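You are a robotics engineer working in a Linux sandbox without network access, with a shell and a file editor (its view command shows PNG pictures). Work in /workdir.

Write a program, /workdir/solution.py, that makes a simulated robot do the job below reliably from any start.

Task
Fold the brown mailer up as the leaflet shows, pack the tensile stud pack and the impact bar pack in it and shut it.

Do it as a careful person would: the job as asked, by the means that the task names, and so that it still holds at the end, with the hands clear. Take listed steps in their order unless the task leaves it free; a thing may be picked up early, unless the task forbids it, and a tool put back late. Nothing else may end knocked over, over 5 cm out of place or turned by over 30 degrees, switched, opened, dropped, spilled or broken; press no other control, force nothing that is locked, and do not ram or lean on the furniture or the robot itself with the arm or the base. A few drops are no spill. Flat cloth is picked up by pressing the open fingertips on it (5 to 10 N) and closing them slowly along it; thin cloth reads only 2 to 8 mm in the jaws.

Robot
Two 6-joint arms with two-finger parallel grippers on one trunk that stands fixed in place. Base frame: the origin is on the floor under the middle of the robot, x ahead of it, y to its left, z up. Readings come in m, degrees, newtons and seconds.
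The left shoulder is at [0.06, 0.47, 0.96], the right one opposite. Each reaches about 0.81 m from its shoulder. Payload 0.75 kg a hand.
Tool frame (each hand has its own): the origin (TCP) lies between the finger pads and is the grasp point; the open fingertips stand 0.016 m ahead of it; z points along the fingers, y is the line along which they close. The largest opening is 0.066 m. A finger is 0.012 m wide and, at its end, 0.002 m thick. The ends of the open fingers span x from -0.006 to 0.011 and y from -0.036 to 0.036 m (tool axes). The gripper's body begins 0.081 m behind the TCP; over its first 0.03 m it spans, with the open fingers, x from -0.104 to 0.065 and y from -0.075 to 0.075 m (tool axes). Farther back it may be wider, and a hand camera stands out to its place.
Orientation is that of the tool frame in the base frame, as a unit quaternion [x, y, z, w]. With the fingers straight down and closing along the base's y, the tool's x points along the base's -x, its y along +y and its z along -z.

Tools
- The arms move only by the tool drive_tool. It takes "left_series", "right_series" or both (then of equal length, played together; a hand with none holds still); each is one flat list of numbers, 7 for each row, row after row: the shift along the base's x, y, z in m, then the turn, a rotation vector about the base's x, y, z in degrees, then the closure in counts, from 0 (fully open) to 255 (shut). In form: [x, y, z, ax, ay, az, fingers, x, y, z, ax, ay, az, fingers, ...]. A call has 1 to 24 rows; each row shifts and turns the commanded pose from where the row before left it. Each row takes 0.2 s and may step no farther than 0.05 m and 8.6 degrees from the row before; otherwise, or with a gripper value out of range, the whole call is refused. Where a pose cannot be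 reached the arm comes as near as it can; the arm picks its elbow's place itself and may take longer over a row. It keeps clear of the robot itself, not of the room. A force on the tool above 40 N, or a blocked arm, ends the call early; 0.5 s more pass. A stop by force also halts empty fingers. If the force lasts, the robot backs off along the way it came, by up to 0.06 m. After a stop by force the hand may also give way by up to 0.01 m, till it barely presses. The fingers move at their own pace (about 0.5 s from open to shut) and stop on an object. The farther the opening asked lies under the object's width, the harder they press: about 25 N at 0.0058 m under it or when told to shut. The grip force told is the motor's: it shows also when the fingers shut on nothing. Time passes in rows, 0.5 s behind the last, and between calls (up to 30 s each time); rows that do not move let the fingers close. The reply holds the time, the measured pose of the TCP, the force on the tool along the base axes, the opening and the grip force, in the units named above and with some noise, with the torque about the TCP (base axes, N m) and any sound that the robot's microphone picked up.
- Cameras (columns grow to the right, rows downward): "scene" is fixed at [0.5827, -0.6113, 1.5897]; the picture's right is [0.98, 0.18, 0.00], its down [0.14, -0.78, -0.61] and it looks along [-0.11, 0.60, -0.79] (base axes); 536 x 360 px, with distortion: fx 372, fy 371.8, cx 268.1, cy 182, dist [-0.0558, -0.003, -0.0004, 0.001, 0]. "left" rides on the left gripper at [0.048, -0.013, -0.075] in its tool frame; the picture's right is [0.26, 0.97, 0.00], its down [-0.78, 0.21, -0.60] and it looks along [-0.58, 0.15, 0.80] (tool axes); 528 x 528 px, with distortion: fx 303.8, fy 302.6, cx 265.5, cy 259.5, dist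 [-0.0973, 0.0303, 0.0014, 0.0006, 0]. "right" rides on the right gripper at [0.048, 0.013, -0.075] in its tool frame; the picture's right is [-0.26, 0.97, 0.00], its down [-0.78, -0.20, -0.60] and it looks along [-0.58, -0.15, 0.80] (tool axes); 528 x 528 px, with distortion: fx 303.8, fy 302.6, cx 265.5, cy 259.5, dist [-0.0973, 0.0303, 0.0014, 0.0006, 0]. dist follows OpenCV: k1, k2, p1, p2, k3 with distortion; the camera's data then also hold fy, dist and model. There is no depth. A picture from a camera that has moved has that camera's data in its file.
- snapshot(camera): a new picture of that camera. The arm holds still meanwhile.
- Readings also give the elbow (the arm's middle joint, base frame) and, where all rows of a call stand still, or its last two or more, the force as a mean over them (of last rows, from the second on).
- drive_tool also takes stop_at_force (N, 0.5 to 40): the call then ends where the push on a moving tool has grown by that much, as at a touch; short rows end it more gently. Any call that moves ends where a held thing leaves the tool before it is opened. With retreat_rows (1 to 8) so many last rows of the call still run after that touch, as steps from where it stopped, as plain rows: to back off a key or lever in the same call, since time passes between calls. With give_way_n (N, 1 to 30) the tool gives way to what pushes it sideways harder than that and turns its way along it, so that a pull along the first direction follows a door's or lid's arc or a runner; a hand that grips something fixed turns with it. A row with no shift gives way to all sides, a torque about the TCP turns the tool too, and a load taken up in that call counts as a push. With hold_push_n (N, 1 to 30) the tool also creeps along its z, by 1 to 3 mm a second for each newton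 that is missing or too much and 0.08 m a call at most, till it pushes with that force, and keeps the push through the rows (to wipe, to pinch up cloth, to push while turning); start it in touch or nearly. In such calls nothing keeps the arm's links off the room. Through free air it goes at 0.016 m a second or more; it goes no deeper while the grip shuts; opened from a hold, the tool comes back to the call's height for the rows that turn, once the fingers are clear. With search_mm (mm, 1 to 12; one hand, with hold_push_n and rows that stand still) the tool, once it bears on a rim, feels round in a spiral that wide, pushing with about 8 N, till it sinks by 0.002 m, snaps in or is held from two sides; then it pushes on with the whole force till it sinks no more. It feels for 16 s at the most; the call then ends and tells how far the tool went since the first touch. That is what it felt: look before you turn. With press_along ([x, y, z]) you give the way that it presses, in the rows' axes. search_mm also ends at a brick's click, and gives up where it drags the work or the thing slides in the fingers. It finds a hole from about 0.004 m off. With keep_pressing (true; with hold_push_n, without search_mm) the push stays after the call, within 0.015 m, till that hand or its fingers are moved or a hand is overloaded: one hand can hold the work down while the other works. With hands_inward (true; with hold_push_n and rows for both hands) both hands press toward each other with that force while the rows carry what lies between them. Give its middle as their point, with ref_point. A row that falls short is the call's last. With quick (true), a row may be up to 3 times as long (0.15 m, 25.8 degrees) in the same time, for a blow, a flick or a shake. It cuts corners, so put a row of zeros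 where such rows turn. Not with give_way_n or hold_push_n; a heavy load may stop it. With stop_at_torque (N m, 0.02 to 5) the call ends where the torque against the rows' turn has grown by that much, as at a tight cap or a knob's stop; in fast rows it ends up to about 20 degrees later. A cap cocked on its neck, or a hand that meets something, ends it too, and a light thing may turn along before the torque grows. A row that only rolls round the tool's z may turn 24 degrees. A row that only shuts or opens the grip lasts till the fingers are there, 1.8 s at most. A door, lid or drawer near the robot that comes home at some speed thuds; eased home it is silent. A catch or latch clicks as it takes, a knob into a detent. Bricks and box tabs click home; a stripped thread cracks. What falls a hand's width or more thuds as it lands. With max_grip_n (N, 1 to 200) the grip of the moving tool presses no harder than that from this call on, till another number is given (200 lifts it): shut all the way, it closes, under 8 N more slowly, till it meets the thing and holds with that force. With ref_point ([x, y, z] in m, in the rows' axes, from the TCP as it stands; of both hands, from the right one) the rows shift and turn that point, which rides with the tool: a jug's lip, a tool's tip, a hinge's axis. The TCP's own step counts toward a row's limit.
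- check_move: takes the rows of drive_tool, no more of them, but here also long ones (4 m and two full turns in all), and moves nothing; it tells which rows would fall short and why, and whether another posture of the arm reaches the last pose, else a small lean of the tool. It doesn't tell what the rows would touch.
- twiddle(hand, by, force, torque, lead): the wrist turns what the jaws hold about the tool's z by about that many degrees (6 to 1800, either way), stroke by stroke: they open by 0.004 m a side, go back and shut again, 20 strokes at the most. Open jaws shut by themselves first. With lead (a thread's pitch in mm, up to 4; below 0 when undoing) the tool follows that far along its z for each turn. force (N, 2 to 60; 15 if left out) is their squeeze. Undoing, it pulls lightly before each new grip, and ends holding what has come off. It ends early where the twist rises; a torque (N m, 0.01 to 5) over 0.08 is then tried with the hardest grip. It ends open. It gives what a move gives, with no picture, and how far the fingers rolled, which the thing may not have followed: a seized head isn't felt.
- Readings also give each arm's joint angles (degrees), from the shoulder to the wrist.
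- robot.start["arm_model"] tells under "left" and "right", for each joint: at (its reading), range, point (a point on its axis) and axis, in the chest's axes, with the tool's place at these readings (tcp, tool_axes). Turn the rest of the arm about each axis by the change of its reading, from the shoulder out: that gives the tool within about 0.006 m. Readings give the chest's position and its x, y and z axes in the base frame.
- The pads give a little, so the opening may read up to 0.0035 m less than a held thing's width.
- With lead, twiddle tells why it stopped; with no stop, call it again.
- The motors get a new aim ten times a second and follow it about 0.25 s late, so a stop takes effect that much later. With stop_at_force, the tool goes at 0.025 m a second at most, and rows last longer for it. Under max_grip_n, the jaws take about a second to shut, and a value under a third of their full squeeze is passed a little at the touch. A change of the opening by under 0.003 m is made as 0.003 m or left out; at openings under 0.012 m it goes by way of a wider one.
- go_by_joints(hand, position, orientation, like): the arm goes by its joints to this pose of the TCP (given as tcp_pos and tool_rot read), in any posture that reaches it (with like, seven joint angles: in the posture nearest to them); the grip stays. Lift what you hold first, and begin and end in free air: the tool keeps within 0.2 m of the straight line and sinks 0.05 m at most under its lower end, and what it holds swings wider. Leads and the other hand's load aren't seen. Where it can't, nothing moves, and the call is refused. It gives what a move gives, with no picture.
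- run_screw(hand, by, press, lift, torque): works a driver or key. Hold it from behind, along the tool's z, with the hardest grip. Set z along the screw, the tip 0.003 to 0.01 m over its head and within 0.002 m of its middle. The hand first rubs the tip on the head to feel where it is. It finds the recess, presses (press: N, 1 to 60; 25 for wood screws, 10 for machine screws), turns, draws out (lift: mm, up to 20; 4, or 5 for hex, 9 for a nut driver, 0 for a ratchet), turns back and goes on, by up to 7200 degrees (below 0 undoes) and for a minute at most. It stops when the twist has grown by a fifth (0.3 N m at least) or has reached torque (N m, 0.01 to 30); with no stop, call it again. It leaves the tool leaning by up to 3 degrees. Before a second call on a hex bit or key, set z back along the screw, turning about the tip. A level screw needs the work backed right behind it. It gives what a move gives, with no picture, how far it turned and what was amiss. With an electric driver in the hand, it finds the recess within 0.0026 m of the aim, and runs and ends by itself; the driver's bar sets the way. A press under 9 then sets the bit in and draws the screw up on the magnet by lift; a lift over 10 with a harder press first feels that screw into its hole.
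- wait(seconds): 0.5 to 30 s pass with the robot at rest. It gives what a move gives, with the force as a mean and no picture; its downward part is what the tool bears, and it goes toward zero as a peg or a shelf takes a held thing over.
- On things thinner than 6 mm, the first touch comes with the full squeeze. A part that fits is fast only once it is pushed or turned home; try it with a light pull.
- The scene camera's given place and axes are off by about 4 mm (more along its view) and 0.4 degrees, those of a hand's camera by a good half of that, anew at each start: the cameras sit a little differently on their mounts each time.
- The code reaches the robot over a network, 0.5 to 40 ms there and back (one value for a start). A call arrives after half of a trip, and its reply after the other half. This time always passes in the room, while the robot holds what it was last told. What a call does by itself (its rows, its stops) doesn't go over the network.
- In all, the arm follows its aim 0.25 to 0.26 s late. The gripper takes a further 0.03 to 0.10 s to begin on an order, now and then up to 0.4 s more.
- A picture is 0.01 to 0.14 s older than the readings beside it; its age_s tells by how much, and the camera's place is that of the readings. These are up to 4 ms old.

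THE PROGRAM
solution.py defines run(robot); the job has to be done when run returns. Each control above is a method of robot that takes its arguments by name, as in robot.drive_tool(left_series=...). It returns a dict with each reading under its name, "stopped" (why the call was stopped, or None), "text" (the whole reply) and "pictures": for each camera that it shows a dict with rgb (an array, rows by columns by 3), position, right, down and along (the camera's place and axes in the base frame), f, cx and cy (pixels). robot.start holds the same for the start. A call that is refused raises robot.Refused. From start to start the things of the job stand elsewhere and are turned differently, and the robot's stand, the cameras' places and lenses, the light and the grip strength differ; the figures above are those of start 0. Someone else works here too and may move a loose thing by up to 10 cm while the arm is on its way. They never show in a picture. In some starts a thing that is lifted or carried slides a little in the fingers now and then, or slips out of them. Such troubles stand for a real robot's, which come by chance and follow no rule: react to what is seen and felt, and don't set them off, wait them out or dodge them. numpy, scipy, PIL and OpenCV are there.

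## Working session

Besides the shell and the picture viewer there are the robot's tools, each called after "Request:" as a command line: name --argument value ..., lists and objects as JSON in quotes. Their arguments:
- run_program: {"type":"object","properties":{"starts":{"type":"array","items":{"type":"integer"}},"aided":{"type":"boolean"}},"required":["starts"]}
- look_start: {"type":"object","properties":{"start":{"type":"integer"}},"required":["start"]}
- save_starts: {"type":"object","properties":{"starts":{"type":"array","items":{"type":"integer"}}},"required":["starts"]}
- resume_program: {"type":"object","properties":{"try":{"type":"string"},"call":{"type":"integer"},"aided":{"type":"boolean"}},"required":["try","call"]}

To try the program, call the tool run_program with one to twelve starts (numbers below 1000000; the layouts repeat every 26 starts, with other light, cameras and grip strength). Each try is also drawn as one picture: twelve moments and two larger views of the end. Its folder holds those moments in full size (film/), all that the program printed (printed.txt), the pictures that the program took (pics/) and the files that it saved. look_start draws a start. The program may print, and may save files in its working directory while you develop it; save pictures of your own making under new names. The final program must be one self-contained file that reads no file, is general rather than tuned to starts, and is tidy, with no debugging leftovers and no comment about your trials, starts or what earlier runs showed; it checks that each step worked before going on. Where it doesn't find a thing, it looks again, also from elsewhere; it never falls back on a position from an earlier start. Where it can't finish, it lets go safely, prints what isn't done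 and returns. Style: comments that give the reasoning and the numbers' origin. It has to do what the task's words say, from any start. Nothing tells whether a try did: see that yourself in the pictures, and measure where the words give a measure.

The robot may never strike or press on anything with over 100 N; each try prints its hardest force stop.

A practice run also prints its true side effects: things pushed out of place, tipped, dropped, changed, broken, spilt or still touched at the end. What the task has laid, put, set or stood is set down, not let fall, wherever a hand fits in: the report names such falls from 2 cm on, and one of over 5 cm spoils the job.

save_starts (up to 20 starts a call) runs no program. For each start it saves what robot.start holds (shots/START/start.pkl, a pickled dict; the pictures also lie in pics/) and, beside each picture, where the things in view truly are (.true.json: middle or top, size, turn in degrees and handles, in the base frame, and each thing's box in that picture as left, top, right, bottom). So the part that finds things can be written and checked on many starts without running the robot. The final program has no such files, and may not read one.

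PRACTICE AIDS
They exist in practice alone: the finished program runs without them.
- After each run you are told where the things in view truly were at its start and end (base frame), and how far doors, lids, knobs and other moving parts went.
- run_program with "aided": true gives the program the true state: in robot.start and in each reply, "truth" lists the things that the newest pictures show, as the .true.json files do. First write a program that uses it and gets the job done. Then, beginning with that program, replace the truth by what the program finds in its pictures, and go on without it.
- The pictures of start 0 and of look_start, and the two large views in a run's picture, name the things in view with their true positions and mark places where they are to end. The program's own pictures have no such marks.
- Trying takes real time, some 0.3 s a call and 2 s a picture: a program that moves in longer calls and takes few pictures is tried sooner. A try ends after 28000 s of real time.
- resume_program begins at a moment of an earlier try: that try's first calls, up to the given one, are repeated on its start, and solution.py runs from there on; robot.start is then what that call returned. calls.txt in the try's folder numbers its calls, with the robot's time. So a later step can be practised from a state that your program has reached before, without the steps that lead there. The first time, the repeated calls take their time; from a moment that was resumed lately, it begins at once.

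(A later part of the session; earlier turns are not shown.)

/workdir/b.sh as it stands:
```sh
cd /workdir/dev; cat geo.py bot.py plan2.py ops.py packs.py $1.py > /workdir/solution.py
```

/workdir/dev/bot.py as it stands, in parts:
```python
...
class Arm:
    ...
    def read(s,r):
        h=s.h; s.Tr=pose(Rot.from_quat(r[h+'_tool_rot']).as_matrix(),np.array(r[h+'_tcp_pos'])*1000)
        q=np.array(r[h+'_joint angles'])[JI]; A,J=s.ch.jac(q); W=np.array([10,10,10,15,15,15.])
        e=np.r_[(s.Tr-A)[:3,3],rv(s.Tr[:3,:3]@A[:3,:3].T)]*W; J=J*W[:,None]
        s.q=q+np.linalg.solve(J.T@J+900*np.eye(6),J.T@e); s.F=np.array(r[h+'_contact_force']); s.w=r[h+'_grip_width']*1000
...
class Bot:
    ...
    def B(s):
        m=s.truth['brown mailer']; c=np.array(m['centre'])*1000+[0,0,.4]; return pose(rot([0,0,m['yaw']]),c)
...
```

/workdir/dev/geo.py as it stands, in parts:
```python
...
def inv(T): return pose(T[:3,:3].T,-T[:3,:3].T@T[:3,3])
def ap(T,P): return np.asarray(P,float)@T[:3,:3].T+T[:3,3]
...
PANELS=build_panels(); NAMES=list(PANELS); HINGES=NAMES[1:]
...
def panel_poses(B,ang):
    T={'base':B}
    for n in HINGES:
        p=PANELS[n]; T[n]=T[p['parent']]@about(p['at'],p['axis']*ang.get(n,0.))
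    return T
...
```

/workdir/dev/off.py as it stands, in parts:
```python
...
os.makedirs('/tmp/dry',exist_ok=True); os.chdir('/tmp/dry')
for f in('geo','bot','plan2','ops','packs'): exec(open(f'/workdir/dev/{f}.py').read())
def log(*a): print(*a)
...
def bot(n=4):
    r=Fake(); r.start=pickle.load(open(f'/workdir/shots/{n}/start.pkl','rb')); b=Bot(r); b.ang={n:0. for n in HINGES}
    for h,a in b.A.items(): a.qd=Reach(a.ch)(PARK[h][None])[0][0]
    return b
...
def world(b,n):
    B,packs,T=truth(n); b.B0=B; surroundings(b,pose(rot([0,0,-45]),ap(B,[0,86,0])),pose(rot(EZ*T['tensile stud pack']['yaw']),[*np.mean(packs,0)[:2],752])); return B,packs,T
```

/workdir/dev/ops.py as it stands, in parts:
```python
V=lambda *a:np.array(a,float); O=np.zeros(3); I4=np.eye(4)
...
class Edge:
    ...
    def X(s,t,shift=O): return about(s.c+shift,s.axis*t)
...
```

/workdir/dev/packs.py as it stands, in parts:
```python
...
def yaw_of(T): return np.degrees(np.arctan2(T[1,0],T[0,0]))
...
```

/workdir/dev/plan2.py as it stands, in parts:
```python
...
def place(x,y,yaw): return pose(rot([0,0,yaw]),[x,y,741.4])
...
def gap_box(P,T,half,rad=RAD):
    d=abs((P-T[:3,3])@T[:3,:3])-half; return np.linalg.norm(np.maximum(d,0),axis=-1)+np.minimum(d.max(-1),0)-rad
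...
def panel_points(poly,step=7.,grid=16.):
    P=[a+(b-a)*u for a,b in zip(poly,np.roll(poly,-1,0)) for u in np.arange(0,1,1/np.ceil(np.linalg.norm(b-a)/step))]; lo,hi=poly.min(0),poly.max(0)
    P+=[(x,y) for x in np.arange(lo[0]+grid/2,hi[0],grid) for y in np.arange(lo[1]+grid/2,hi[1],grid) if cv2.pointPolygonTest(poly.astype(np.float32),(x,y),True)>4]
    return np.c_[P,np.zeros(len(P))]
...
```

```bash
cd /workdir; cat > dev/stage.py <<'E'
def over(v,lo,hi): return np.maximum(np.maximum(lo-v,v-hi),0)
STAGE=dict(back=lambda x,y,a:(over(x,240,385)/10)**2+(over(y,10,235)/10)**2+(over(a,-66,-8)/3)**2,
    front=lambda x,y,a:(over(x-2.5*np.maximum(-62-a,0),325,410)/5)**2+(over(y,20,130)/10)**2+(over(a,-87,-50)/2)**2+(over(x,0,400)/10)**2,
    sides=lambda x,y,a:(over(x,345,385)/10)**2+(over(y,25,120)/10)**2+(over(a,-94,-85)/2)**2,
    close=lambda x,y,a:(over(x,365,385)/12)**2+(over(y,35,62)/10)**2+(over(a,-88,-80)/3)**2)
def footprint(ang):
    T=panel_poses(I4,ang); P=np.vstack([ap(T[n],panel_points(PANELS[n]['poly'],18.,999.)) for n in NAMES]); return P[P[:,2]<25]*[1,1,0]
def laid(X,P):
    c,s=np.cos(np.radians(X[:,2:])),np.sin(np.radians(X[:,2:])); return np.stack([X[:,:1]+c*P[:,0]-s*P[:,1],X[:,1:2]+s*P[:,0]+c*P[:,1],0*c*P[:,0]+750],-1)
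def board_gap(b,X,P): return gap_box(laid(X,P),*b.things['board'],0).min(1)
def pose_cost(b,X,stage):
    """how badly the mailer lies at X (rows of x, y, yaw) for a stage"""
    on_mat=lambda *P:ap(inv(b.mat),laid(X,V(*P)))[...,:2]; c=STAGE[stage](*X.T)
    c=c+(over(on_mat((98,-61),(-98,-61))[...,1].min(1),-265,999)/15)**2+(over(on_mat((60,0),(-60,0))[...,1].min(1),-215,999)/10)**2+(over(abs(on_mat((0,0))[:,0]).max(1),0,160)/25)**2
    rim=lambda *P:(abs(abs(on_mat(*P)).max(2)-193)<11).sum(1)*1.5
    if stage=='back': c=c+(over(on_mat((-112,225))[:,0,1],-999,135)/5)**2
    else: c=c+(over(on_mat((-137,140),(137,140))[...,1].max(1),-999,170)/10)**2
    if stage=='front': c=c+rim((50,-120))+(over(board_gap(b,X,V((50,-135))),25,999)/8)**2
    if stage=='sides': c=c+rim((222,0),(-222,0))+(over(board_gap(b,X,V((235,0))),30,999)/10)**2
    return c
def choose_pose(b,stages):
    """where the mailer should lie for the first of these stages (and the later ones, if that costs little), and the way there"""
    X0=V(*b.B0[:2,3],yaw_of(b.B0)); P=footprint(b.ang); X=np.vstack([X0,np.stack(np.meshgrid(np.arange(235,406,10),np.arange(5,240,10),np.arange(-94,-8,4)),-1).reshape(-1,3)])
    c=pose_cost(b,X,stages[0]); X,c=X[(c<c.min()+30)|(X==X0).all(1)],c[(c<c.min()+30)|(X==X0).all(1)]
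    gap=board_gap(b,X,P); room=(over(gap,22,999)/7)**2+100*(gap<4); room[0]=0; c=c+room
    for s in stages[1:]: c=c+np.minimum(pose_cost(b,X,s),1.5)
    d=np.linalg.norm((X-X0)*[1,1,2.5],axis=1); c=c+1.5*(d>0)+d/150; least=min(gap[0]-1,10)
    for i in np.argsort(c)[:150]:
        if i==0: break
        for k in(0,25,50,80):
            M=(X0+X[i])/2-k*V(*b.mat[:2,0],0); path=np.vstack([np.linspace(X0,M,7),np.linspace(M,X[i],7)])
            if board_gap(b,path,P).min()>=least: b.last=c[i]; return [place(*x) for x in([M] if k else [])+[X[i]]]
    b.last=c[0]; return []
E
sed -i 's/packs.py \$1/packs.py stage.py $1/' b.sh; sed -i "s/'ops','packs')/'ops','packs','stage')/" dev/off.py
cat > /tmp/t.py <<'E'
exec(open('/workdir/dev/off.py').read())
for n in range(26):
    b=bot(n); B,packs,T=world(b,n); o=[]; S=['back','front','sides','close']
    for i,s in enumerate(S):
        if s=='front': b.ang.update(back=87,lid=-22)
        if s=='sides': b.ang.update(front=86)
        if s=='close': b.ang={**{k:90 for k in HINGES},'lid':-22,'wingL':0,'wingR':0,'tuck':0}
        W=choose_pose(b,S[i:])
        if W: b.B0=W[-1]; X=V(*b.B0[:2,3],yaw_of(b.B0)); o+=['|',s[0],'via'*(len(W)>1),*X.round().astype(int),'c%.1f'%pose_cost(b,X[None],s)[0],'g%d'%board_gap(b,X[None],footprint(b.ang))[0]]
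        else: o+=['|',s[0],'stay c%.1f'%pose_cost(b,V(*b.B0[:2,3],yaw_of(b.B0))[None],s)[0]]
    print(n,*B[:2,3].astype(int),round(yaw_of(B)),*o,flush=True)
E
time python3 /tmp/t.py
```

```text
0 348 115 -66 | b  325 95 -58 c0.0 g82 | f  385 55 -86 c0.0 g103 | s stay c0.0 | c stay c0.0
1 301 149 -55 | b  295 135 -50 c0.0 g49 | f  385 115 -86 c0.0 g18 | s stay c0.0 | c  385 55 -86 c0.0 g52
2 339 100 -67 | b  325 65 -62 c0.0 g21 | f stay c0.0 | s  365 65 -86 c0.0 g20 | c stay c0.1
3 346 182 -46 | b stay c1.4 | f  325 155 -50 c6.2 g13 | s via 345 115 -90 c0.0 g30 | c  365 65 -86 c0.1 g31
4 371 27 -53 | b  355 25 -50 c0.0 g38 | f stay c0.0 | s  385 35 -86 c0.0 g97 | c stay c0.0
5 304 164 -47 | b  295 175 -42 c0.0 g22 | f via 375 45 -86 c4.0 g14 | s stay c0.0 | c stay c0.0
6 348 91 -61 | b  325 75 -62 c0.3 g17 | f  385 55 -86 c0.0 g41 | s stay c0.0 | c stay c0.0
7 298 138 -23 | b stay c0.0 | f via 385 45 -86 c0.0 g36 | s stay c0.0 | c stay c0.0
8 317 75 -27 | b stay c0.0 | f  385 55 -86 c0.0 g74 | s stay c0.0 | c stay c0.0
9 370 32 -33 | b stay c0.0 | f  375 35 -82 c0.0 g128 | s  375 35 -86 c0.0 g140 | c stay c0.0
10 340 20 -8 | b stay c0.0 | f via 385 35 -86 c0.0 g60 | s stay c0.0 | c stay c0.0
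11 355 146 -78 | b  325 125 -54 c0.0 g26 | f via 385 55 -86 c0.0 g27 | s stay c0.0 | c stay c0.0
12 276 62 -38 | b stay c0.0 | f  385 35 -86 c0.0 g24 | s stay c0.0 | c stay c0.0
13 283 95 -68 | b  245 85 -62 c0.0 g32 | f  325 115 -62 c0.0 g21 | s via 345 85 -94 c0.0 g22 | c  365 55 -86 c0.0 g57
14 352 89 -40 | b stay c0.0 | f via 385 55 -86 c0.0 g64 | s stay c0.0 | c stay c0.0
15 338 52 -27 | b stay c0.0 | f via 385 55 -86 c0.0 g42 | s stay c0.0 | c stay c0.0
16 270 146 -34 | b stay c0.0 | f stay c189.1 | s via 325 115 -94 c4.0 g21 | c  355 75 -86 c2.4 g14
17 334 153 -71 | b  325 125 -50 c0.0 g23 | f via 385 55 -86 c0.0 g24 | s stay c0.0 | c stay c0.0
18 246 156 -45 | b stay c0.6 | f stay c262.7 | s via 335 125 -94 c1.2 g11 | c  335 75 -90 c8.4 g10
19 299 62 -43 | b stay c0.0 | f  385 55 -86 c0.0 g63 | s stay c0.0 | c stay c0.0
20 328 115 -16 | b stay c0.0 | f  385 115 -86 c0.0 g26 | s stay c0.0 | c  385 55 -86 c0.0 g71
21 369 101 -62 | b  345 85 -58 c0.0 g23 | f  385 55 -86 c0.0 g65 | s stay c0.0 | c stay c0.0
22 355 45 -29 | b stay c0.0 | f via 385 55 -86 c0.0 g64 | s stay c0.0 | c stay c0.0
23 328 38 -22 | b stay c0.0 | f via 385 35 -86 c0.0 g43 | s stay c0.0 | c  385 35 -86 c0.0 g99
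24 301 231 -28 | b stay c0.0 | f stay c247.5 | s via 345 115 -94 c0.0 g31 | c  355 65 -86 c1.7 g16
25 380 102 -56 | b  355 105 -50 c0.0 g24 | f via 385 55 -86 c0.0 g26 | s stay c0.0 | c stay c0.0
real	0m9.952s
user	0m8.828s
sys	0m1.238s
```

```bash
cd /workdir; ls; ls dev; wc dev/geo.py dev/bot.py dev/plan2.py dev/ops.py dev/packs.py dev/stage.py; cat dev/geo.py dev/bot.py
```

```text
b.sh
crop.sh
dev
last.sh
mont.py
pics
runs
shots
solution.py
start0
view
bot.py
cal1.py
cal2.py
col.py
dry.py
e1.py
e10.py
e11.py
e12.py
e13.py
e14.py
e15.py
e16.py
e17.py
e18.py
e19.py
e2.py
e20.py
e21.py
e22.py
e23.py
e24.py
e25.py
e26.py
e3.py
e30.py
e31.py
e32.py
e33.py
e34.py
e35.py
e36.py
e37.py
e38.py
e39.py
e4.py
e40.py
e41.py
e42.py
e43.py
e44.py
e45.py
e5.py
e6.py
e7.py
e8.py
e9.py
geo.py
handview.py
id1.py
id2.py
id3.py
id4.py
id5.py
lib0.py
maps.py
maps2.py
maps3.py
off.py
ops.py
outline.py
packs.py
plan.py
plan2.py
prim.py
stage.py
util.py
  128   353  7793 dev/geo.py
  171   679 10963 dev/bot.py
  131   590 10129 dev/plan2.py
  253  1223 20146 dev/ops.py
   23   141  1886 dev/packs.py
   33   136  2682 dev/stage.py
  739  3122 53599 total
import numpy as np, cv2, pickle, json
from scipy.spatial.transform import Rotation as Rot
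from scipy.optimize import least_squares
np.set_printoptions(precision=2, suppress=True, linewidth=200)
EX,EY,EZ=np.eye(3)
def unit(v):
    v=np.asarray(v,float); return v/np.linalg.norm(v)
def rv(R): return np.degrees(Rot.from_matrix(R).as_rotvec())
def rot(v): return Rot.from_rotvec(np.radians(v)).as_matrix()
def pose(R=np.eye(3),p=(0,0,0)):
    T=np.eye(4); T[:3,:3]=R; T[:3,3]=p; return T
def inv(T): return pose(T[:3,:3].T,-T[:3,:3].T@T[:3,3])
def ap(T,P): return np.asarray(P,float)@T[:3,:3].T+T[:3,3]
def about(p,v):
    R=rot(v); p=np.asarray(p,float); return pose(R,p-R@p)
def frame(z,y):
    z=unit(z); y=np.asarray(y,float); y=unit(y-z*(y@z)); return np.column_stack([np.cross(y,z),y,z])
DOWN=frame([0,0,-1],[0,1,0])

THICK=2.8
def mirror(half): return half+[(-x,y) for x,y in half[::-1]]
def build_panels():
    P={}
    def add(n,parent,hp,d,poly): P[n]=dict(parent=parent,at=np.array([*hp,0.]),axis=np.cross([*d,0.],EZ),out=np.array([*d,0.]),poly=np.array(poly,float))
    add('base',None,(0,0),(1,0),mirror([(98.3,-61.5),(98.3,61.5)]))
    add('front','base',(0,-61.5),(0,-1),mirror([(95.3,-61.5),(95.3,-120.4),(10.5,-120.4),(9.1,-115.2),(5.3,-111.3)])+[(0,-110)][:0])
    add('back','base',(0,61.5),(0,1),mirror([(95.3,61.5),(95.3,120.6)]))
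    add('lid','back',(0,120.6),(0,1),mirror([(87.3,120.6),(87.3,240.1)]))
    add('tuck','lid',(0,240.1),(0,1),mirror([(82.5,240.1),(82.5,270.6),(80.8,279),(76.1,286.2),(68.9,290.9),(60.5,292.6)]))
    for s,k in((-1,'L'),(1,'R')):
        f=lambda poly,t=1:[(s*x,t*y) for x,y in poly]
        ear=[(94.9,64.3),(149,64.3),(152.5,68),(152.5,102.5),(128,116.5),(94.9,118.7)]
        add('fear'+k,'front',(s*94.9,-90),(s,0),f(ear,-1))
        add('bear'+k,'back',(s*94.9,90),(s,0),f(ear))
        add('outer'+k,'base',(s*98.3,0),(s,0),f([(98.3,-63),(157.4,-63),(157.4,63),(98.3,63)]))
        add('top'+k,'outer'+k,(s*157.4,0),(s,0),f([(157.4,-59.7),(164.1,-59.7),(164.1,59.7),(157.4,59.7)]))
        add('inner'+k,'top'+k,(s*164.1,0),(s,0),f([(164.1,-59.7),(221.7,-56.5),(221.7,56.5),(164.1,59.7)]))
        add('wing'+k,'lid',(s*87,180),(s,0),f([(87,123),(100,125),(110,131.5),(120,142.5),(130,157.5),(137.2,173),(137.2,215.8),(87,233.7)]))
    return P
PANELS=build_panels(); NAMES=list(PANELS); HINGES=NAMES[1:]
SLOTS=[np.array([(s*89.6,t*19.6),(s*93.7,t*19.6),(s*93.7,t*44.8),(s*89.6,t*44.8)]) for s in(-1,1) for t in(-1,1)]
def panel_poses(B,ang):
    T={'base':B}
    for n in HINGES:
        p=PANELS[n]; T[n]=T[p['parent']]@about(p['at'],p['axis']*ang.get(n,0.))
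    return T
class Cam:
    def __init__(s,pic):
        s.rgb=pic['rgb']; R=np.column_stack([pic['right'],pic['down'],pic['along']]); U,_,V=np.linalg.svd(R)
        s.T0=pose(U@V,np.array(pic['position'])*1000); s.T=s.T0.copy()
        s.K=np.array([[pic['f'],0,pic['cx']],[0,pic.get('fy',pic['f']),pic['cy']],[0,0,1.]]); s.dist=np.array(pic.get('dist',np.zeros(5)),float)
    def px(s,P):
        Q=ap(inv(s.T),P); z=np.maximum(Q[...,2],1e-3); x=Q[...,0]/z; y=Q[...,1]/z; r=x*x+y*y; k1,k2,p1,p2,k3=s.dist
        r=np.minimum(r,2.5); g=1+k1*r+k2*r*r+k3*r**3
        return np.stack([s.K[0,0]*(x*g+2*p1*x*y+p2*(r+2*x*x))+s.K[0,2],s.K[1,1]*(y*g+p1*(r+2*y*y)+2*p2*x*y)+s.K[1,2]],-1)
    def rays(s,uv):
        q=cv2.undistortPoints(np.asarray(uv,float).reshape(-1,1,2),s.K,s.dist).reshape(-1,2)
        return np.c_[q,np.ones(len(q))]@s.T[:3,:3].T
def flat_samples(step=5.):
    out=[]
    def free(m,n,me):
        q=m+n*1.2
        return not any(cv2.pointPolygonTest(p['poly'].astype(np.float32),tuple(q),True)>-3 for k,p in PANELS.items() if k!=me)
    for name,p in PANELS.items():
        poly=p['poly']; sg=np.sign(cv2.contourArea(poly.astype(np.float32),True))
        for a,b in zip(poly,np.roll(poly,-1,0)):
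            L=np.linalg.norm(b-a); t=(b-a)/L; n=sg*np.array([t[1],-t[0]]); k=max(1,int(L/step))
            for u in (np.arange(k)+.5)/k:
                m=a+u*(b-a)
                if free(m,n,name) and not(name[:5]=='inner' and abs(n[0])>.9 and 18<abs(m[1])<47): out.append((*m,*n))
    for poly in SLOTS:
        sg=-np.sign(cv2.contourArea(poly.astype(np.float32),True))
        for a,b in zip(poly,np.roll(poly,-1,0)):
            L=np.linalg.norm(b-a); t=(b-a)/L; n=sg*np.array([t[1],-t[0]]); k=max(1,int(L/step))
            for u in (np.arange(k)+.5)/k: out.append((*(a+u*(b-a)),*n))
    return np.array(out)
FLAT=flat_samples()
def samp(im,uv): return cv2.remap(im,uv[...,0].astype(np.float32),uv[...,1].astype(np.float32),cv2.INTER_LINEAR,borderMode=cv2.BORDER_REPLICATE)
def fit_flat(c,B,ranges=(40,30,20,12,8,5,3,3),dbg=None):
    im=cv2.GaussianBlur(c.rgb.astype(np.float32),(0,0),0.7); S=im.sum(2)
    red=(im[...,0]-0.5*im[...,1]-0.5*im[...,2]); card=red/(S/3+8)
    h,w=S.shape
    for rg in ranges:
        N=np.c_[FLAT[:,2:],0*FLAT[:,0]]@B[:3,:3].T; P=ap(B,np.c_[FLAT[:,:2],0*FLAT[:,0]])
        side=np.einsum('ij,ij->i',c.T[:3,3]-P,N)>0
        P=P+np.where(side,-1,1)[:,None]*THICK/2*B[:3,2]
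        u=c.px(P); t=c.px(P+np.cross(N,B[:3,2]))-u; t/=np.linalg.norm(t,axis=1)[:,None]; n=np.c_[t[:,1],-t[:,0]]
        n*=np.sign(np.einsum('ij,ij->i',c.px(P+N)-u,n))[:,None]
        o=np.arange(-rg-3,rg+3.01,.5); U=u[:,None]+o[None,:,None]*n[:,None]
        pc=samp(card,U); pr=samp(red if rg<6 else card,U); ps=samp(S,U)
        g=pr[:,:-2]-pr[:,2:]; ok=(pc[:,:-12]>0.17)&(pc[:,12:]<0.1)&(ps[:,12:]>0.28*ps[:,:-12])
        g=g[:,5:-5]*ok; k=g.argmax(1); i=np.arange(len(k)); kk=np.clip(k,1,g.shape[1]-2)
        gw=np.stack([g[i,kk-1],g[i,kk],g[i,kk+1]],1); d=o[6:-6][kk]+.5*np.clip((gw[:,0]-gw[:,2])/(2*(gw[:,0]-2*gw[:,1]+gw[:,2])-1e-9),-1,1)
        good=(g[i,k]>0)&(u>4).all(1)&(u[:,0]<w-5)&(u[:,1]<h-5)
        Pg,ng,tg=P[good],n[good],u[good]+d[good,None]*n[good]; T=c.T.copy()
        def res(x):
            c.T=pose(rot(x[3:])@T[:3,:3],T[:3,3]+x[:3])
            return np.r_[np.einsum('ij,ij->i',c.px(Pg)-tg,ng),(c.T[:3,3]-c.T0[:3,3])/10*rg/5,rv(c.T[:3,:3]@c.T0[:3,:3].T)/4*rg/5]
        r=least_squares(res,np.zeros(6),loss='cauchy',f_scale=max(.5,rg/6)); e=res(r.x)[:-6]
    if dbg is not None:
        v=c.rgb[:,:,::-1].copy()
        for q in np.clip(c.px(P),-9,999): cv2.circle(v,(int(round(q[0])),int(round(q[1]))),0,(255,0,0),-1)
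        for q,ee in zip(tg,e): cv2.circle(v,(int(round(q[0])),int(round(q[1]))),1,(0,255,0) if abs(ee)<1 else (0,0,255),-1)
        dbg.append(v)
    return (abs(e)<1).sum(),np.median(abs(e)),(P[good],ng,tg,e,good)
class Chain:
    def __init__(s,m,chest=(0,0,960.)):
        j=[0,1,3,4,5,6]; s.at=np.array(m['at'])[j]; s.lim=np.array(m['range'])[j]
        s.pt=np.array(m['point'])[j]*1000+chest; s.ax=np.array([unit(m['axis'][k]) for k in j])
        U,_,V=np.linalg.svd(np.array(m['tool_axes']).T); s.T0=pose(U@V,np.array(m['tcp'])*1000+chest)
    def fk(s,q,full=False):
        T=np.eye(4); pts=[]; axs=[]
        for p,a,d in zip(s.pt,s.ax,q-s.at):
            pts.append(ap(T,p)); axs.append(T[:3,:3]@a); T=T@about(p,a*d)
        return (T@s.T0,np.array(pts),np.array(axs)) if full else T@s.T0
    def jac(s,q):
        T,p,a=s.fk(q,True); return T,np.vstack([np.cross(a,T[:3,3]-p).T*np.pi/180,a.T])
    def ik(s,T,q):
        q=np.array(q,float)
        for _ in range(60):
            A,J=s.jac(q); e=np.r_[(T-A)[:3,3],rv(T[:3,:3]@A[:3,:3].T)]
            if abs(e).max()<1e-3: break
            d=np.linalg.solve(J.T@J+1e-4*np.eye(6),J.T@e); q+=d/max(1,abs(d).max()/15)
        return q,abs(e).max()
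    def grav(s,q):
        T,p,a=s.fk(q,True); u=unit(p[2]-p[1])
        L=[(p[1]+226*u-24*np.cross(a[1],u),.8,1),(p[2]+(p[4]-p[2])*.49,1.11,2),(ap(T,[0,0,-106]),1.12,5)]
        return sum(np.einsum('ij,ij->i',np.cross(c-p,-EZ*9.81e-3*m),a)*(np.arange(6)<=last) for c,m,last in L)
HANDS=('left','right'); JI=[0,1,3,4,5,6]
SHORT={'front wall':'front','back wall':'back','lid':'lid','tuck flap':'tuck'}
for s_,k_ in(('left','L'),('right','R')):
    SHORT.update({s_+' front ear':'fear'+k_,s_+' back ear':'bear'+k_,s_+' outer wall':'outer'+k_,s_+' wall top':'top'+k_,s_+' inner wall':'inner'+k_,s_+' lid wing':'wing'+k_})
TIP=np.array([4.5,0,16.]); DELTA=np.array([.2,.85,.55,.25,.15,.4])
KP=np.array([1.45,4.6,4.3,.5,1.25,.2])
SH={'left':np.array([60,470,960.]),'right':np.array([60,-470,960.])}
LOGF=open('log.txt','w')
def log(*a): print(*a,file=LOGF,flush=True)
def interp(A,B,u): return pose(rot(rv(B[:3,:3]@A[:3,:3].T)*u)@A[:3,:3],A[:3,3]+u*(B-A)[:3,3])
def at(p,z,y,tip=TIP):
    R=frame(z,y); return pose(R,np.asarray(p,float)-R@tip)
def dirn(az,el):
    a,e=np.radians([az,el]); return np.array([np.cos(a)*np.cos(e),np.sin(a)*np.cos(e),-np.sin(e)])
def cnt(w): return float(np.clip(255*(1-w/66),0,255))
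def hor(az): return dirn(az,0)
SAG=np.array([0,.118,.132,.36,.36,0]); F0=np.array([.305,.219,.391,.111,.096,.324]); F1=np.array([0,.4,.11,.3,.26,0])
class Stop(Exception): pass
class Arm:
    pt=TIP
    def __init__(s,h,st):
        s.h=h; s.ch=Chain(st['arm_model'][h]); s.off=np.zeros(6); s.s=np.zeros(6); s.read(st)
        s.cmd=s.Tr.copy(); s.qd=s.q.copy(); s.qc=s.q.copy(); s.g=0; s.HE=inv(s.Tr)@Cam(st['pictures'][h]).T0; s.he=np.eye(4)
        s.x=np.c_[np.zeros(6),np.ones(6)]; s.P=np.tile(np.diag([.2**2,.15**2]),(6,1,1)); s.f=np.zeros(3); s.qh=s.q.copy(); s.run=np.zeros(6); s.way=0.; s.fr=F0
    def read(s,r):
        h=s.h; s.Tr=pose(Rot.from_quat(r[h+'_tool_rot']).as_matrix(),np.array(r[h+'_tcp_pos'])*1000)
        q=np.array(r[h+'_joint angles'])[JI]; A,J=s.ch.jac(q); W=np.array([10,10,10,15,15,15.])
        e=np.r_[(s.Tr-A)[:3,3],rv(s.Tr[:3,:3]@A[:3,:3].T)]*W; J=J*W[:,None]
        s.q=q+np.linalg.solve(J.T@J+900*np.eye(6),J.T@e); s.F=np.array(r[h+'_contact_force']); s.w=r[h+'_grip_width']*1000
    @property
    def T(s): return s.ch.fk(s.q+s.off)
    @property
    def width(s): return 66*(1-s.g/255)
    @property
    def goal(s): return s.ch.fk(s.qd+s.off)
    @property
    def force(s):
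        T,p,a=s.ch.fk(s.q+s.off,True); J=np.cross(a,ap(T,s.pt)-p)/1000; W=1/(KP*np.array([.15,.5,.4,.3,.25,.3]))
        return s.f+np.linalg.lstsq(J*W[:,None],KP*(s.qd-s.q)*W,rcond=None)[0]
    def row(s,T):
        q,e=s.ch.ik(T,s.qd+s.off); q=q-s.off
        if e>.5 or (q<s.ch.lim[:,0]+1).any() or (q>s.ch.lim[:,1]-1).any(): raise RuntimeError(f'{s.h} unreachable {T[:3,3]} {q} {e}')
        return s.rowq(q)
    def rowq(s,q):
        d=q-s.qh; mv=abs(d)>[.03,.03,.04,.1,.1,.2]; sg=np.where(mv,np.sign(d),s.s)
        s.run=np.where(sg==s.s,s.run,0)+abs(d)*mv; s.s=sg; s.qh=np.where(mv,q,s.qh); s.way+=abs(q-s.qd)[:5].max(); s.qd=q; return s.send()
    def send(s):
        T,p,a=s.ch.fk(s.qd+s.off,True); push=np.einsum('ij,j->i',np.cross(a,ap(T,s.pt)-p),s.f)/1000/KP
        sag=-SAG*s.ch.grav(s.qd+s.off); s.fr=s.s*(F0+F1*abs(sag+push*SAG*KP))
        s.qc=s.qd+sag+s.x[:,0]+s.fr*s.x[:,1]+push; C=s.ch.fk(s.qc); r=[*((C-s.cmd)[:3,3]/1000),*rv(C[:3,:3]@s.cmd[:3,:3].T),s.g]; s.cmd=C; return r
    def learn(s):
        A,G=s.T,s.goal; e=np.linalg.norm(ap(A,TIP)-ap(G,TIP)); er=np.linalg.norm(rv(A[:3,:3]@G[:3,:3].T))
        if e>4 or er>1.8: log('resync',s.h,round(e,1),round(er,1)); s.cmd=s.ch.fk(s.qc+s.q-s.qd); s.qh=s.q.copy(); s.run*=0; return
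        s.P[:,0,0]+=min(s.way,60)*.0005+.0002; s.way=0.
        for j in np.where(s.run>.3)[0]:
            H=np.array([1,s.fr[j]]); K=s.P[j]@H/(H@s.P[j]@H+[.09,.1,.15,.2,.17,.22][j]**2); s.x[j]+=K*np.clip(s.qd[j]-s.q[j],-.8,.8); s.P[j]-=np.outer(K,H@s.P[j])
        s.qh=s.q.copy(); s.run*=0
class Bot:
    holder=None; things={}; clicks=0
    def __init__(s,robot,state=None):
        s.r=robot; s.truth={}; s.ang={}; s.shots=[]; s.hist=[]; s.errs=[]; s.n=0; s.states={}
        if state: s.A,s.n,s.truth,s.ang,s.B0,s.holder=(*state,None)[:6]
        else: s.A={h:Arm(h,robot.start) for h in HANDS}
        s.L,s.R=s.A['left'],s.A['right']; s.take(robot.start,0)
    def take(s,r,n=1):
        s.n+=n
        if 'left_tcp_pos' in r:
            for a in s.A.values(): a.read(r)
        s.fresh=[]
        for t in r.get('truth',[]):
            s.truth[t['name']]=t; k=SHORT.get(t['name'][13:])
            if k: s.ang[k]=t['now']; s.fresh.append(k)
        odd=[l for l in r['text'].split('\n') if not any(k in l for k in('stops so far','time:','_tcp_pos','_tool_rot','_contact_force','_mean force','_ft_torque','_grip_','_joint angles','_elbow','joints allow','chest ','taken'))]
        s.clicks+=sum(l.count('click') for l in r['text'].split('\n') if l.startswith('heard'))
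        if odd and n: log('  ODD',s.n,odd)
        return r
    def mark(s,name):
        s.states[name]=pickle.dumps(([dict(vars(a),ch=vars(a.ch)) for a in s.A.values()],s.n,s.truth,s.ang,s.B0,s.holder)); pickle.dump(s.states,open('states.pkl','wb')); log('MARK',name,'call',s.n)
    @staticmethod
    def restore(robot,run,name):
        D,*rest=pickle.loads(pickle.load(open(f'/workdir/runs/{run}/states.pkl','rb'))[name]); A={}
        for d in D:
            a=Arm.__new__(Arm); vars(a).update(d); a.ch=Chain.__new__(Chain); vars(a.ch).update(d['ch']); A[a.h]=a
        return Bot(robot,(A,*rest))
    def B(s):
        m=s.truth['brown mailer']; c=np.array(m['centre'])*1000+[0,0,.4]; return pose(rot([0,0,m['yaw']]),c)
    def snap(s,c):
        r=s.take(s.r.snapshot(camera=c)); cam=Cam(r['pictures'][c])
        if c in s.A: a=s.A[c]; cam.q=a.q.copy(); cam.T=a.T@a.he@a.HE
        return cam
    def drive(s,rows,**kw):
        A=np.array(list(rows.values()),float); k=np.maximum(np.linalg.norm(A[...,:3],axis=2)/.049,np.linalg.norm(A[...,3:6],axis=2)/8.5).max(0).astype(int)+1
        A[...,:6]/=k[:,None]; rows=dict(zip(rows,np.repeat(A,k,1))); n=k.sum()
        for i in range(0,n,24):
            r=s.take(s.r.drive_tool(**{h+'_series':[float(x) for row in rr[i:i+24] for x in row] for h,rr in rows.items()},**kw))
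            if 'out of reach' in r['text']: raise Stop()
            if r['stopped']:
                log('STOP',s.n,r['stopped'])
                if 'held thing' in r['stopped']:
                    for h in rows: a=s.A[h]; a.qd=a.q.copy(); a.qh=a.q.copy(); a.run*=0; a.send()
                    return r
                for a in s.A.values(): a.cmd=a.Tr.copy(); a.qd=a.q.copy(); a.qh=a.q.copy(); a.f=np.zeros(3); a.run*=0
                raise Stop()
        for h in rows: a=s.A[h]; s.hist.append((s.n,h,a.qc.copy(),a.qd.copy(),a.q.copy(),a.s.copy()))
        return r
    def go(s,left=None,right=None,v=150.,w=30.,hold=0,g={},free=True,**kw):
        P={h:[t if isinstance(t,tuple) else (t,None,None) for t in (T if isinstance(T,list) else [T])] for h,T in(('left',left),('right',right)) if T is not None}
        m=max(len(p) for p in P.values()); P={h:p+[p[-1]]*(m-len(p)) for h,p in P.items()}; rows={h:[] for h in P}
        for h in P: s.A[h].g=g.get(h,s.A[h].g)
        for k in range(m):
            S={h:s.A[h].goal for h in P}
            n=max(1,*[int(np.ceil(max(np.linalg.norm(ap(P[h][k][0],TIP)-ap(S[h],TIP))/v,np.linalg.norm(rv(P[h][k][0][:3,:3]@S[h][:3,:3].T))/w)*5-1e-6)) for h in P])
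            for h in P:
                a=s.A[h]; T,f,wd=P[h][k]; f0,g0=a.f,a.g; E=pose(p=a.pt)
                for u in (np.arange(n)+1)/n:
                    if f is not None: a.f=f0+u*(s.B0[:3,:3]@np.array(f,float)-f0)
                    if wd is not None: a.g=g0+u*(cnt(wd)-g0)
                    rows[h].append(a.row(interp(S[h]@E,T@E,u)@inv(E)))
                    if s.holder and s.holder[0] not in P:
                        o=s.A[s.holder[0]]; o.f=-EZ*s.holder[1]-.7*a.f*[1,1,0]; rows.setdefault(o.h,[]).append(o.send())
        for h in rows: rows[h]+=[[0]*6+[s.A[h].g]]*hold
        r=s.drive(rows,**kw)
        if free:
            for h in P: a=s.A[h]; s.errs.append(ap(a.T,TIP)-ap(a.goal,TIP)); a.learn()
        return r
    def settle(s,*hands,tol=1.2,n=3):
        for _ in range(n):
            H=[h for h in hands if np.linalg.norm(ap(s.A[h].T,TIP)-ap(s.A[h].goal,TIP))>tol]
            if not H: break
            s.drive({h:[s.A[h].rowq(s.A[h].qd)] for h in H})
            for h in H: a=s.A[h]; a.run+=.3*(a.run>0); a.learn()
    def sync(s,h):
        a=s.A[h]; T=pose(p=[0,0,10])@a.Tr; s.take(s.r.go_by_joints(hand=h,position=[float(x) for x in T[:3,3]/1000],orientation=[float(x) for x in Rot.from_matrix(T[:3,:3]).as_quat()]))
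        a.cmd=T; a.qd=a.q.copy(); a.qh=a.q.copy()
    def press(s,h,f,n=3):
        a=s.A[h]; f0=a.f; rows=[]
        for k in range(n): a.f=f0+(s.B0[:3,:3]@np.array(f,float)-f0)*(k+1)/n; rows.append(a.send())
        return s.drive({h:rows})
    def grip(s,h,g,n=3,**kw):
        s.A[h].g=g; return s.drive({h:[[0]*6+[g]]*n},**kw)
    def tip(s,h,tip=None): return ap(inv(s.B0)@s.A[h].T,s.A[h].pt if tip is None else tip)
    def say(s,tag,*names,hands=HANDS):
        m=s.truth['brown mailer']; d=ap(inv(s.B0),np.array(m['centre'])*1000)
        log(s.n,tag,*[f'{h[0]} tip {s.tip(h).round(1)} err {(s.tip(h)-ap(inv(s.B0)@s.A[h].goal,s.A[h].pt)).round(1)} P {(s.B0[:3,:3].T@s.A[h].force).round(1)}' for h in hands],'raw',*[round(np.linalg.norm(a.F)) for a in s.A.values()],'box',d.round(0),m['yaw'],m['tilt'],*[f"{n}={s.ang.get(n)}{'' if n in s.fresh else '?'}" for n in names])
    def calibrate(s,h,views):
        a=s.A[h]; B=s.B0; D=[]
        for T in views:
            s.go(**{h:T},hold=3); c=s.snap(h); n,e,(P,ng,tg,ee,_)=fit_flat(c,B); k=abs(ee)<1.2
            log('cal',h,n,round(e,2),a.q.round(0))
            if n>60 and e<.45: D.append((c,P[k],ng[k],tg[k]))
            def res(x):
                o=[]
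                for c,P,n,t in D:
                    c.T=a.ch.fk(c.q+x[:6])@pose(rot(x[9:12]),x[6:9])@a.HE; o.append(np.einsum('ij,ij->i',c.px(P)-t,n))
                return np.r_[np.concatenate(o)/3,x[:6]/[1,1,1,3,3,3],x[6:9]/1.5,x[9:12]/.2]
            if D:
                r=least_squares(res,np.zeros(12)); a.off=r.x[:6]; a.he=pose(rot(r.x[9:]),r.x[6:9]); log('  ',r.x,'rms',(3*r.fun[:-12].std()).round(2))
def calib_views(b,h):
    B=b.B0; out=[]
    for pb,tilt,lean,roll in ([((20,10,200),0,0,0),((40,0,130),-10,20,40),((20,-30,130),15,-20,-30),((-20,40,110),25,5,-70)] if h=='left' else [((0,-30,200),10,0,0),((0,-70,130),30,20,50),((30,-60,130),30,-20,-50),((0,-30,130),35,5,80)]):
        p=ap(B,pb); d=unit((p-SH[h])*[1,1,0]); side=np.cross(EZ,d)
        for t in range(tilt,70,5):
            T=pose(rot(-side*t+d*lean)@frame(-EZ,side)@rot([0,0,roll]),p); q,e=b.A[h].ch.ik(T,[50,30,70,0,60,0])
            if e<.1 and q[2]>40: break
        out.append(T)
    return out
PARK={'left':pose(DOWN,[330,300,1020]),'right':pose(DOWN,[330,-300,1020])}
def begin(robot):
    b=Bot(robot); b.B0=b.B(); b.sync('left'); b.sync('right'); b.go(**PARK)
    for h in HANDS: b.calibrate(h,calib_views(b,h)); b.go(**{h:PARK[h]})
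    b.snap('scene'); b.mark('cal'); return b
```

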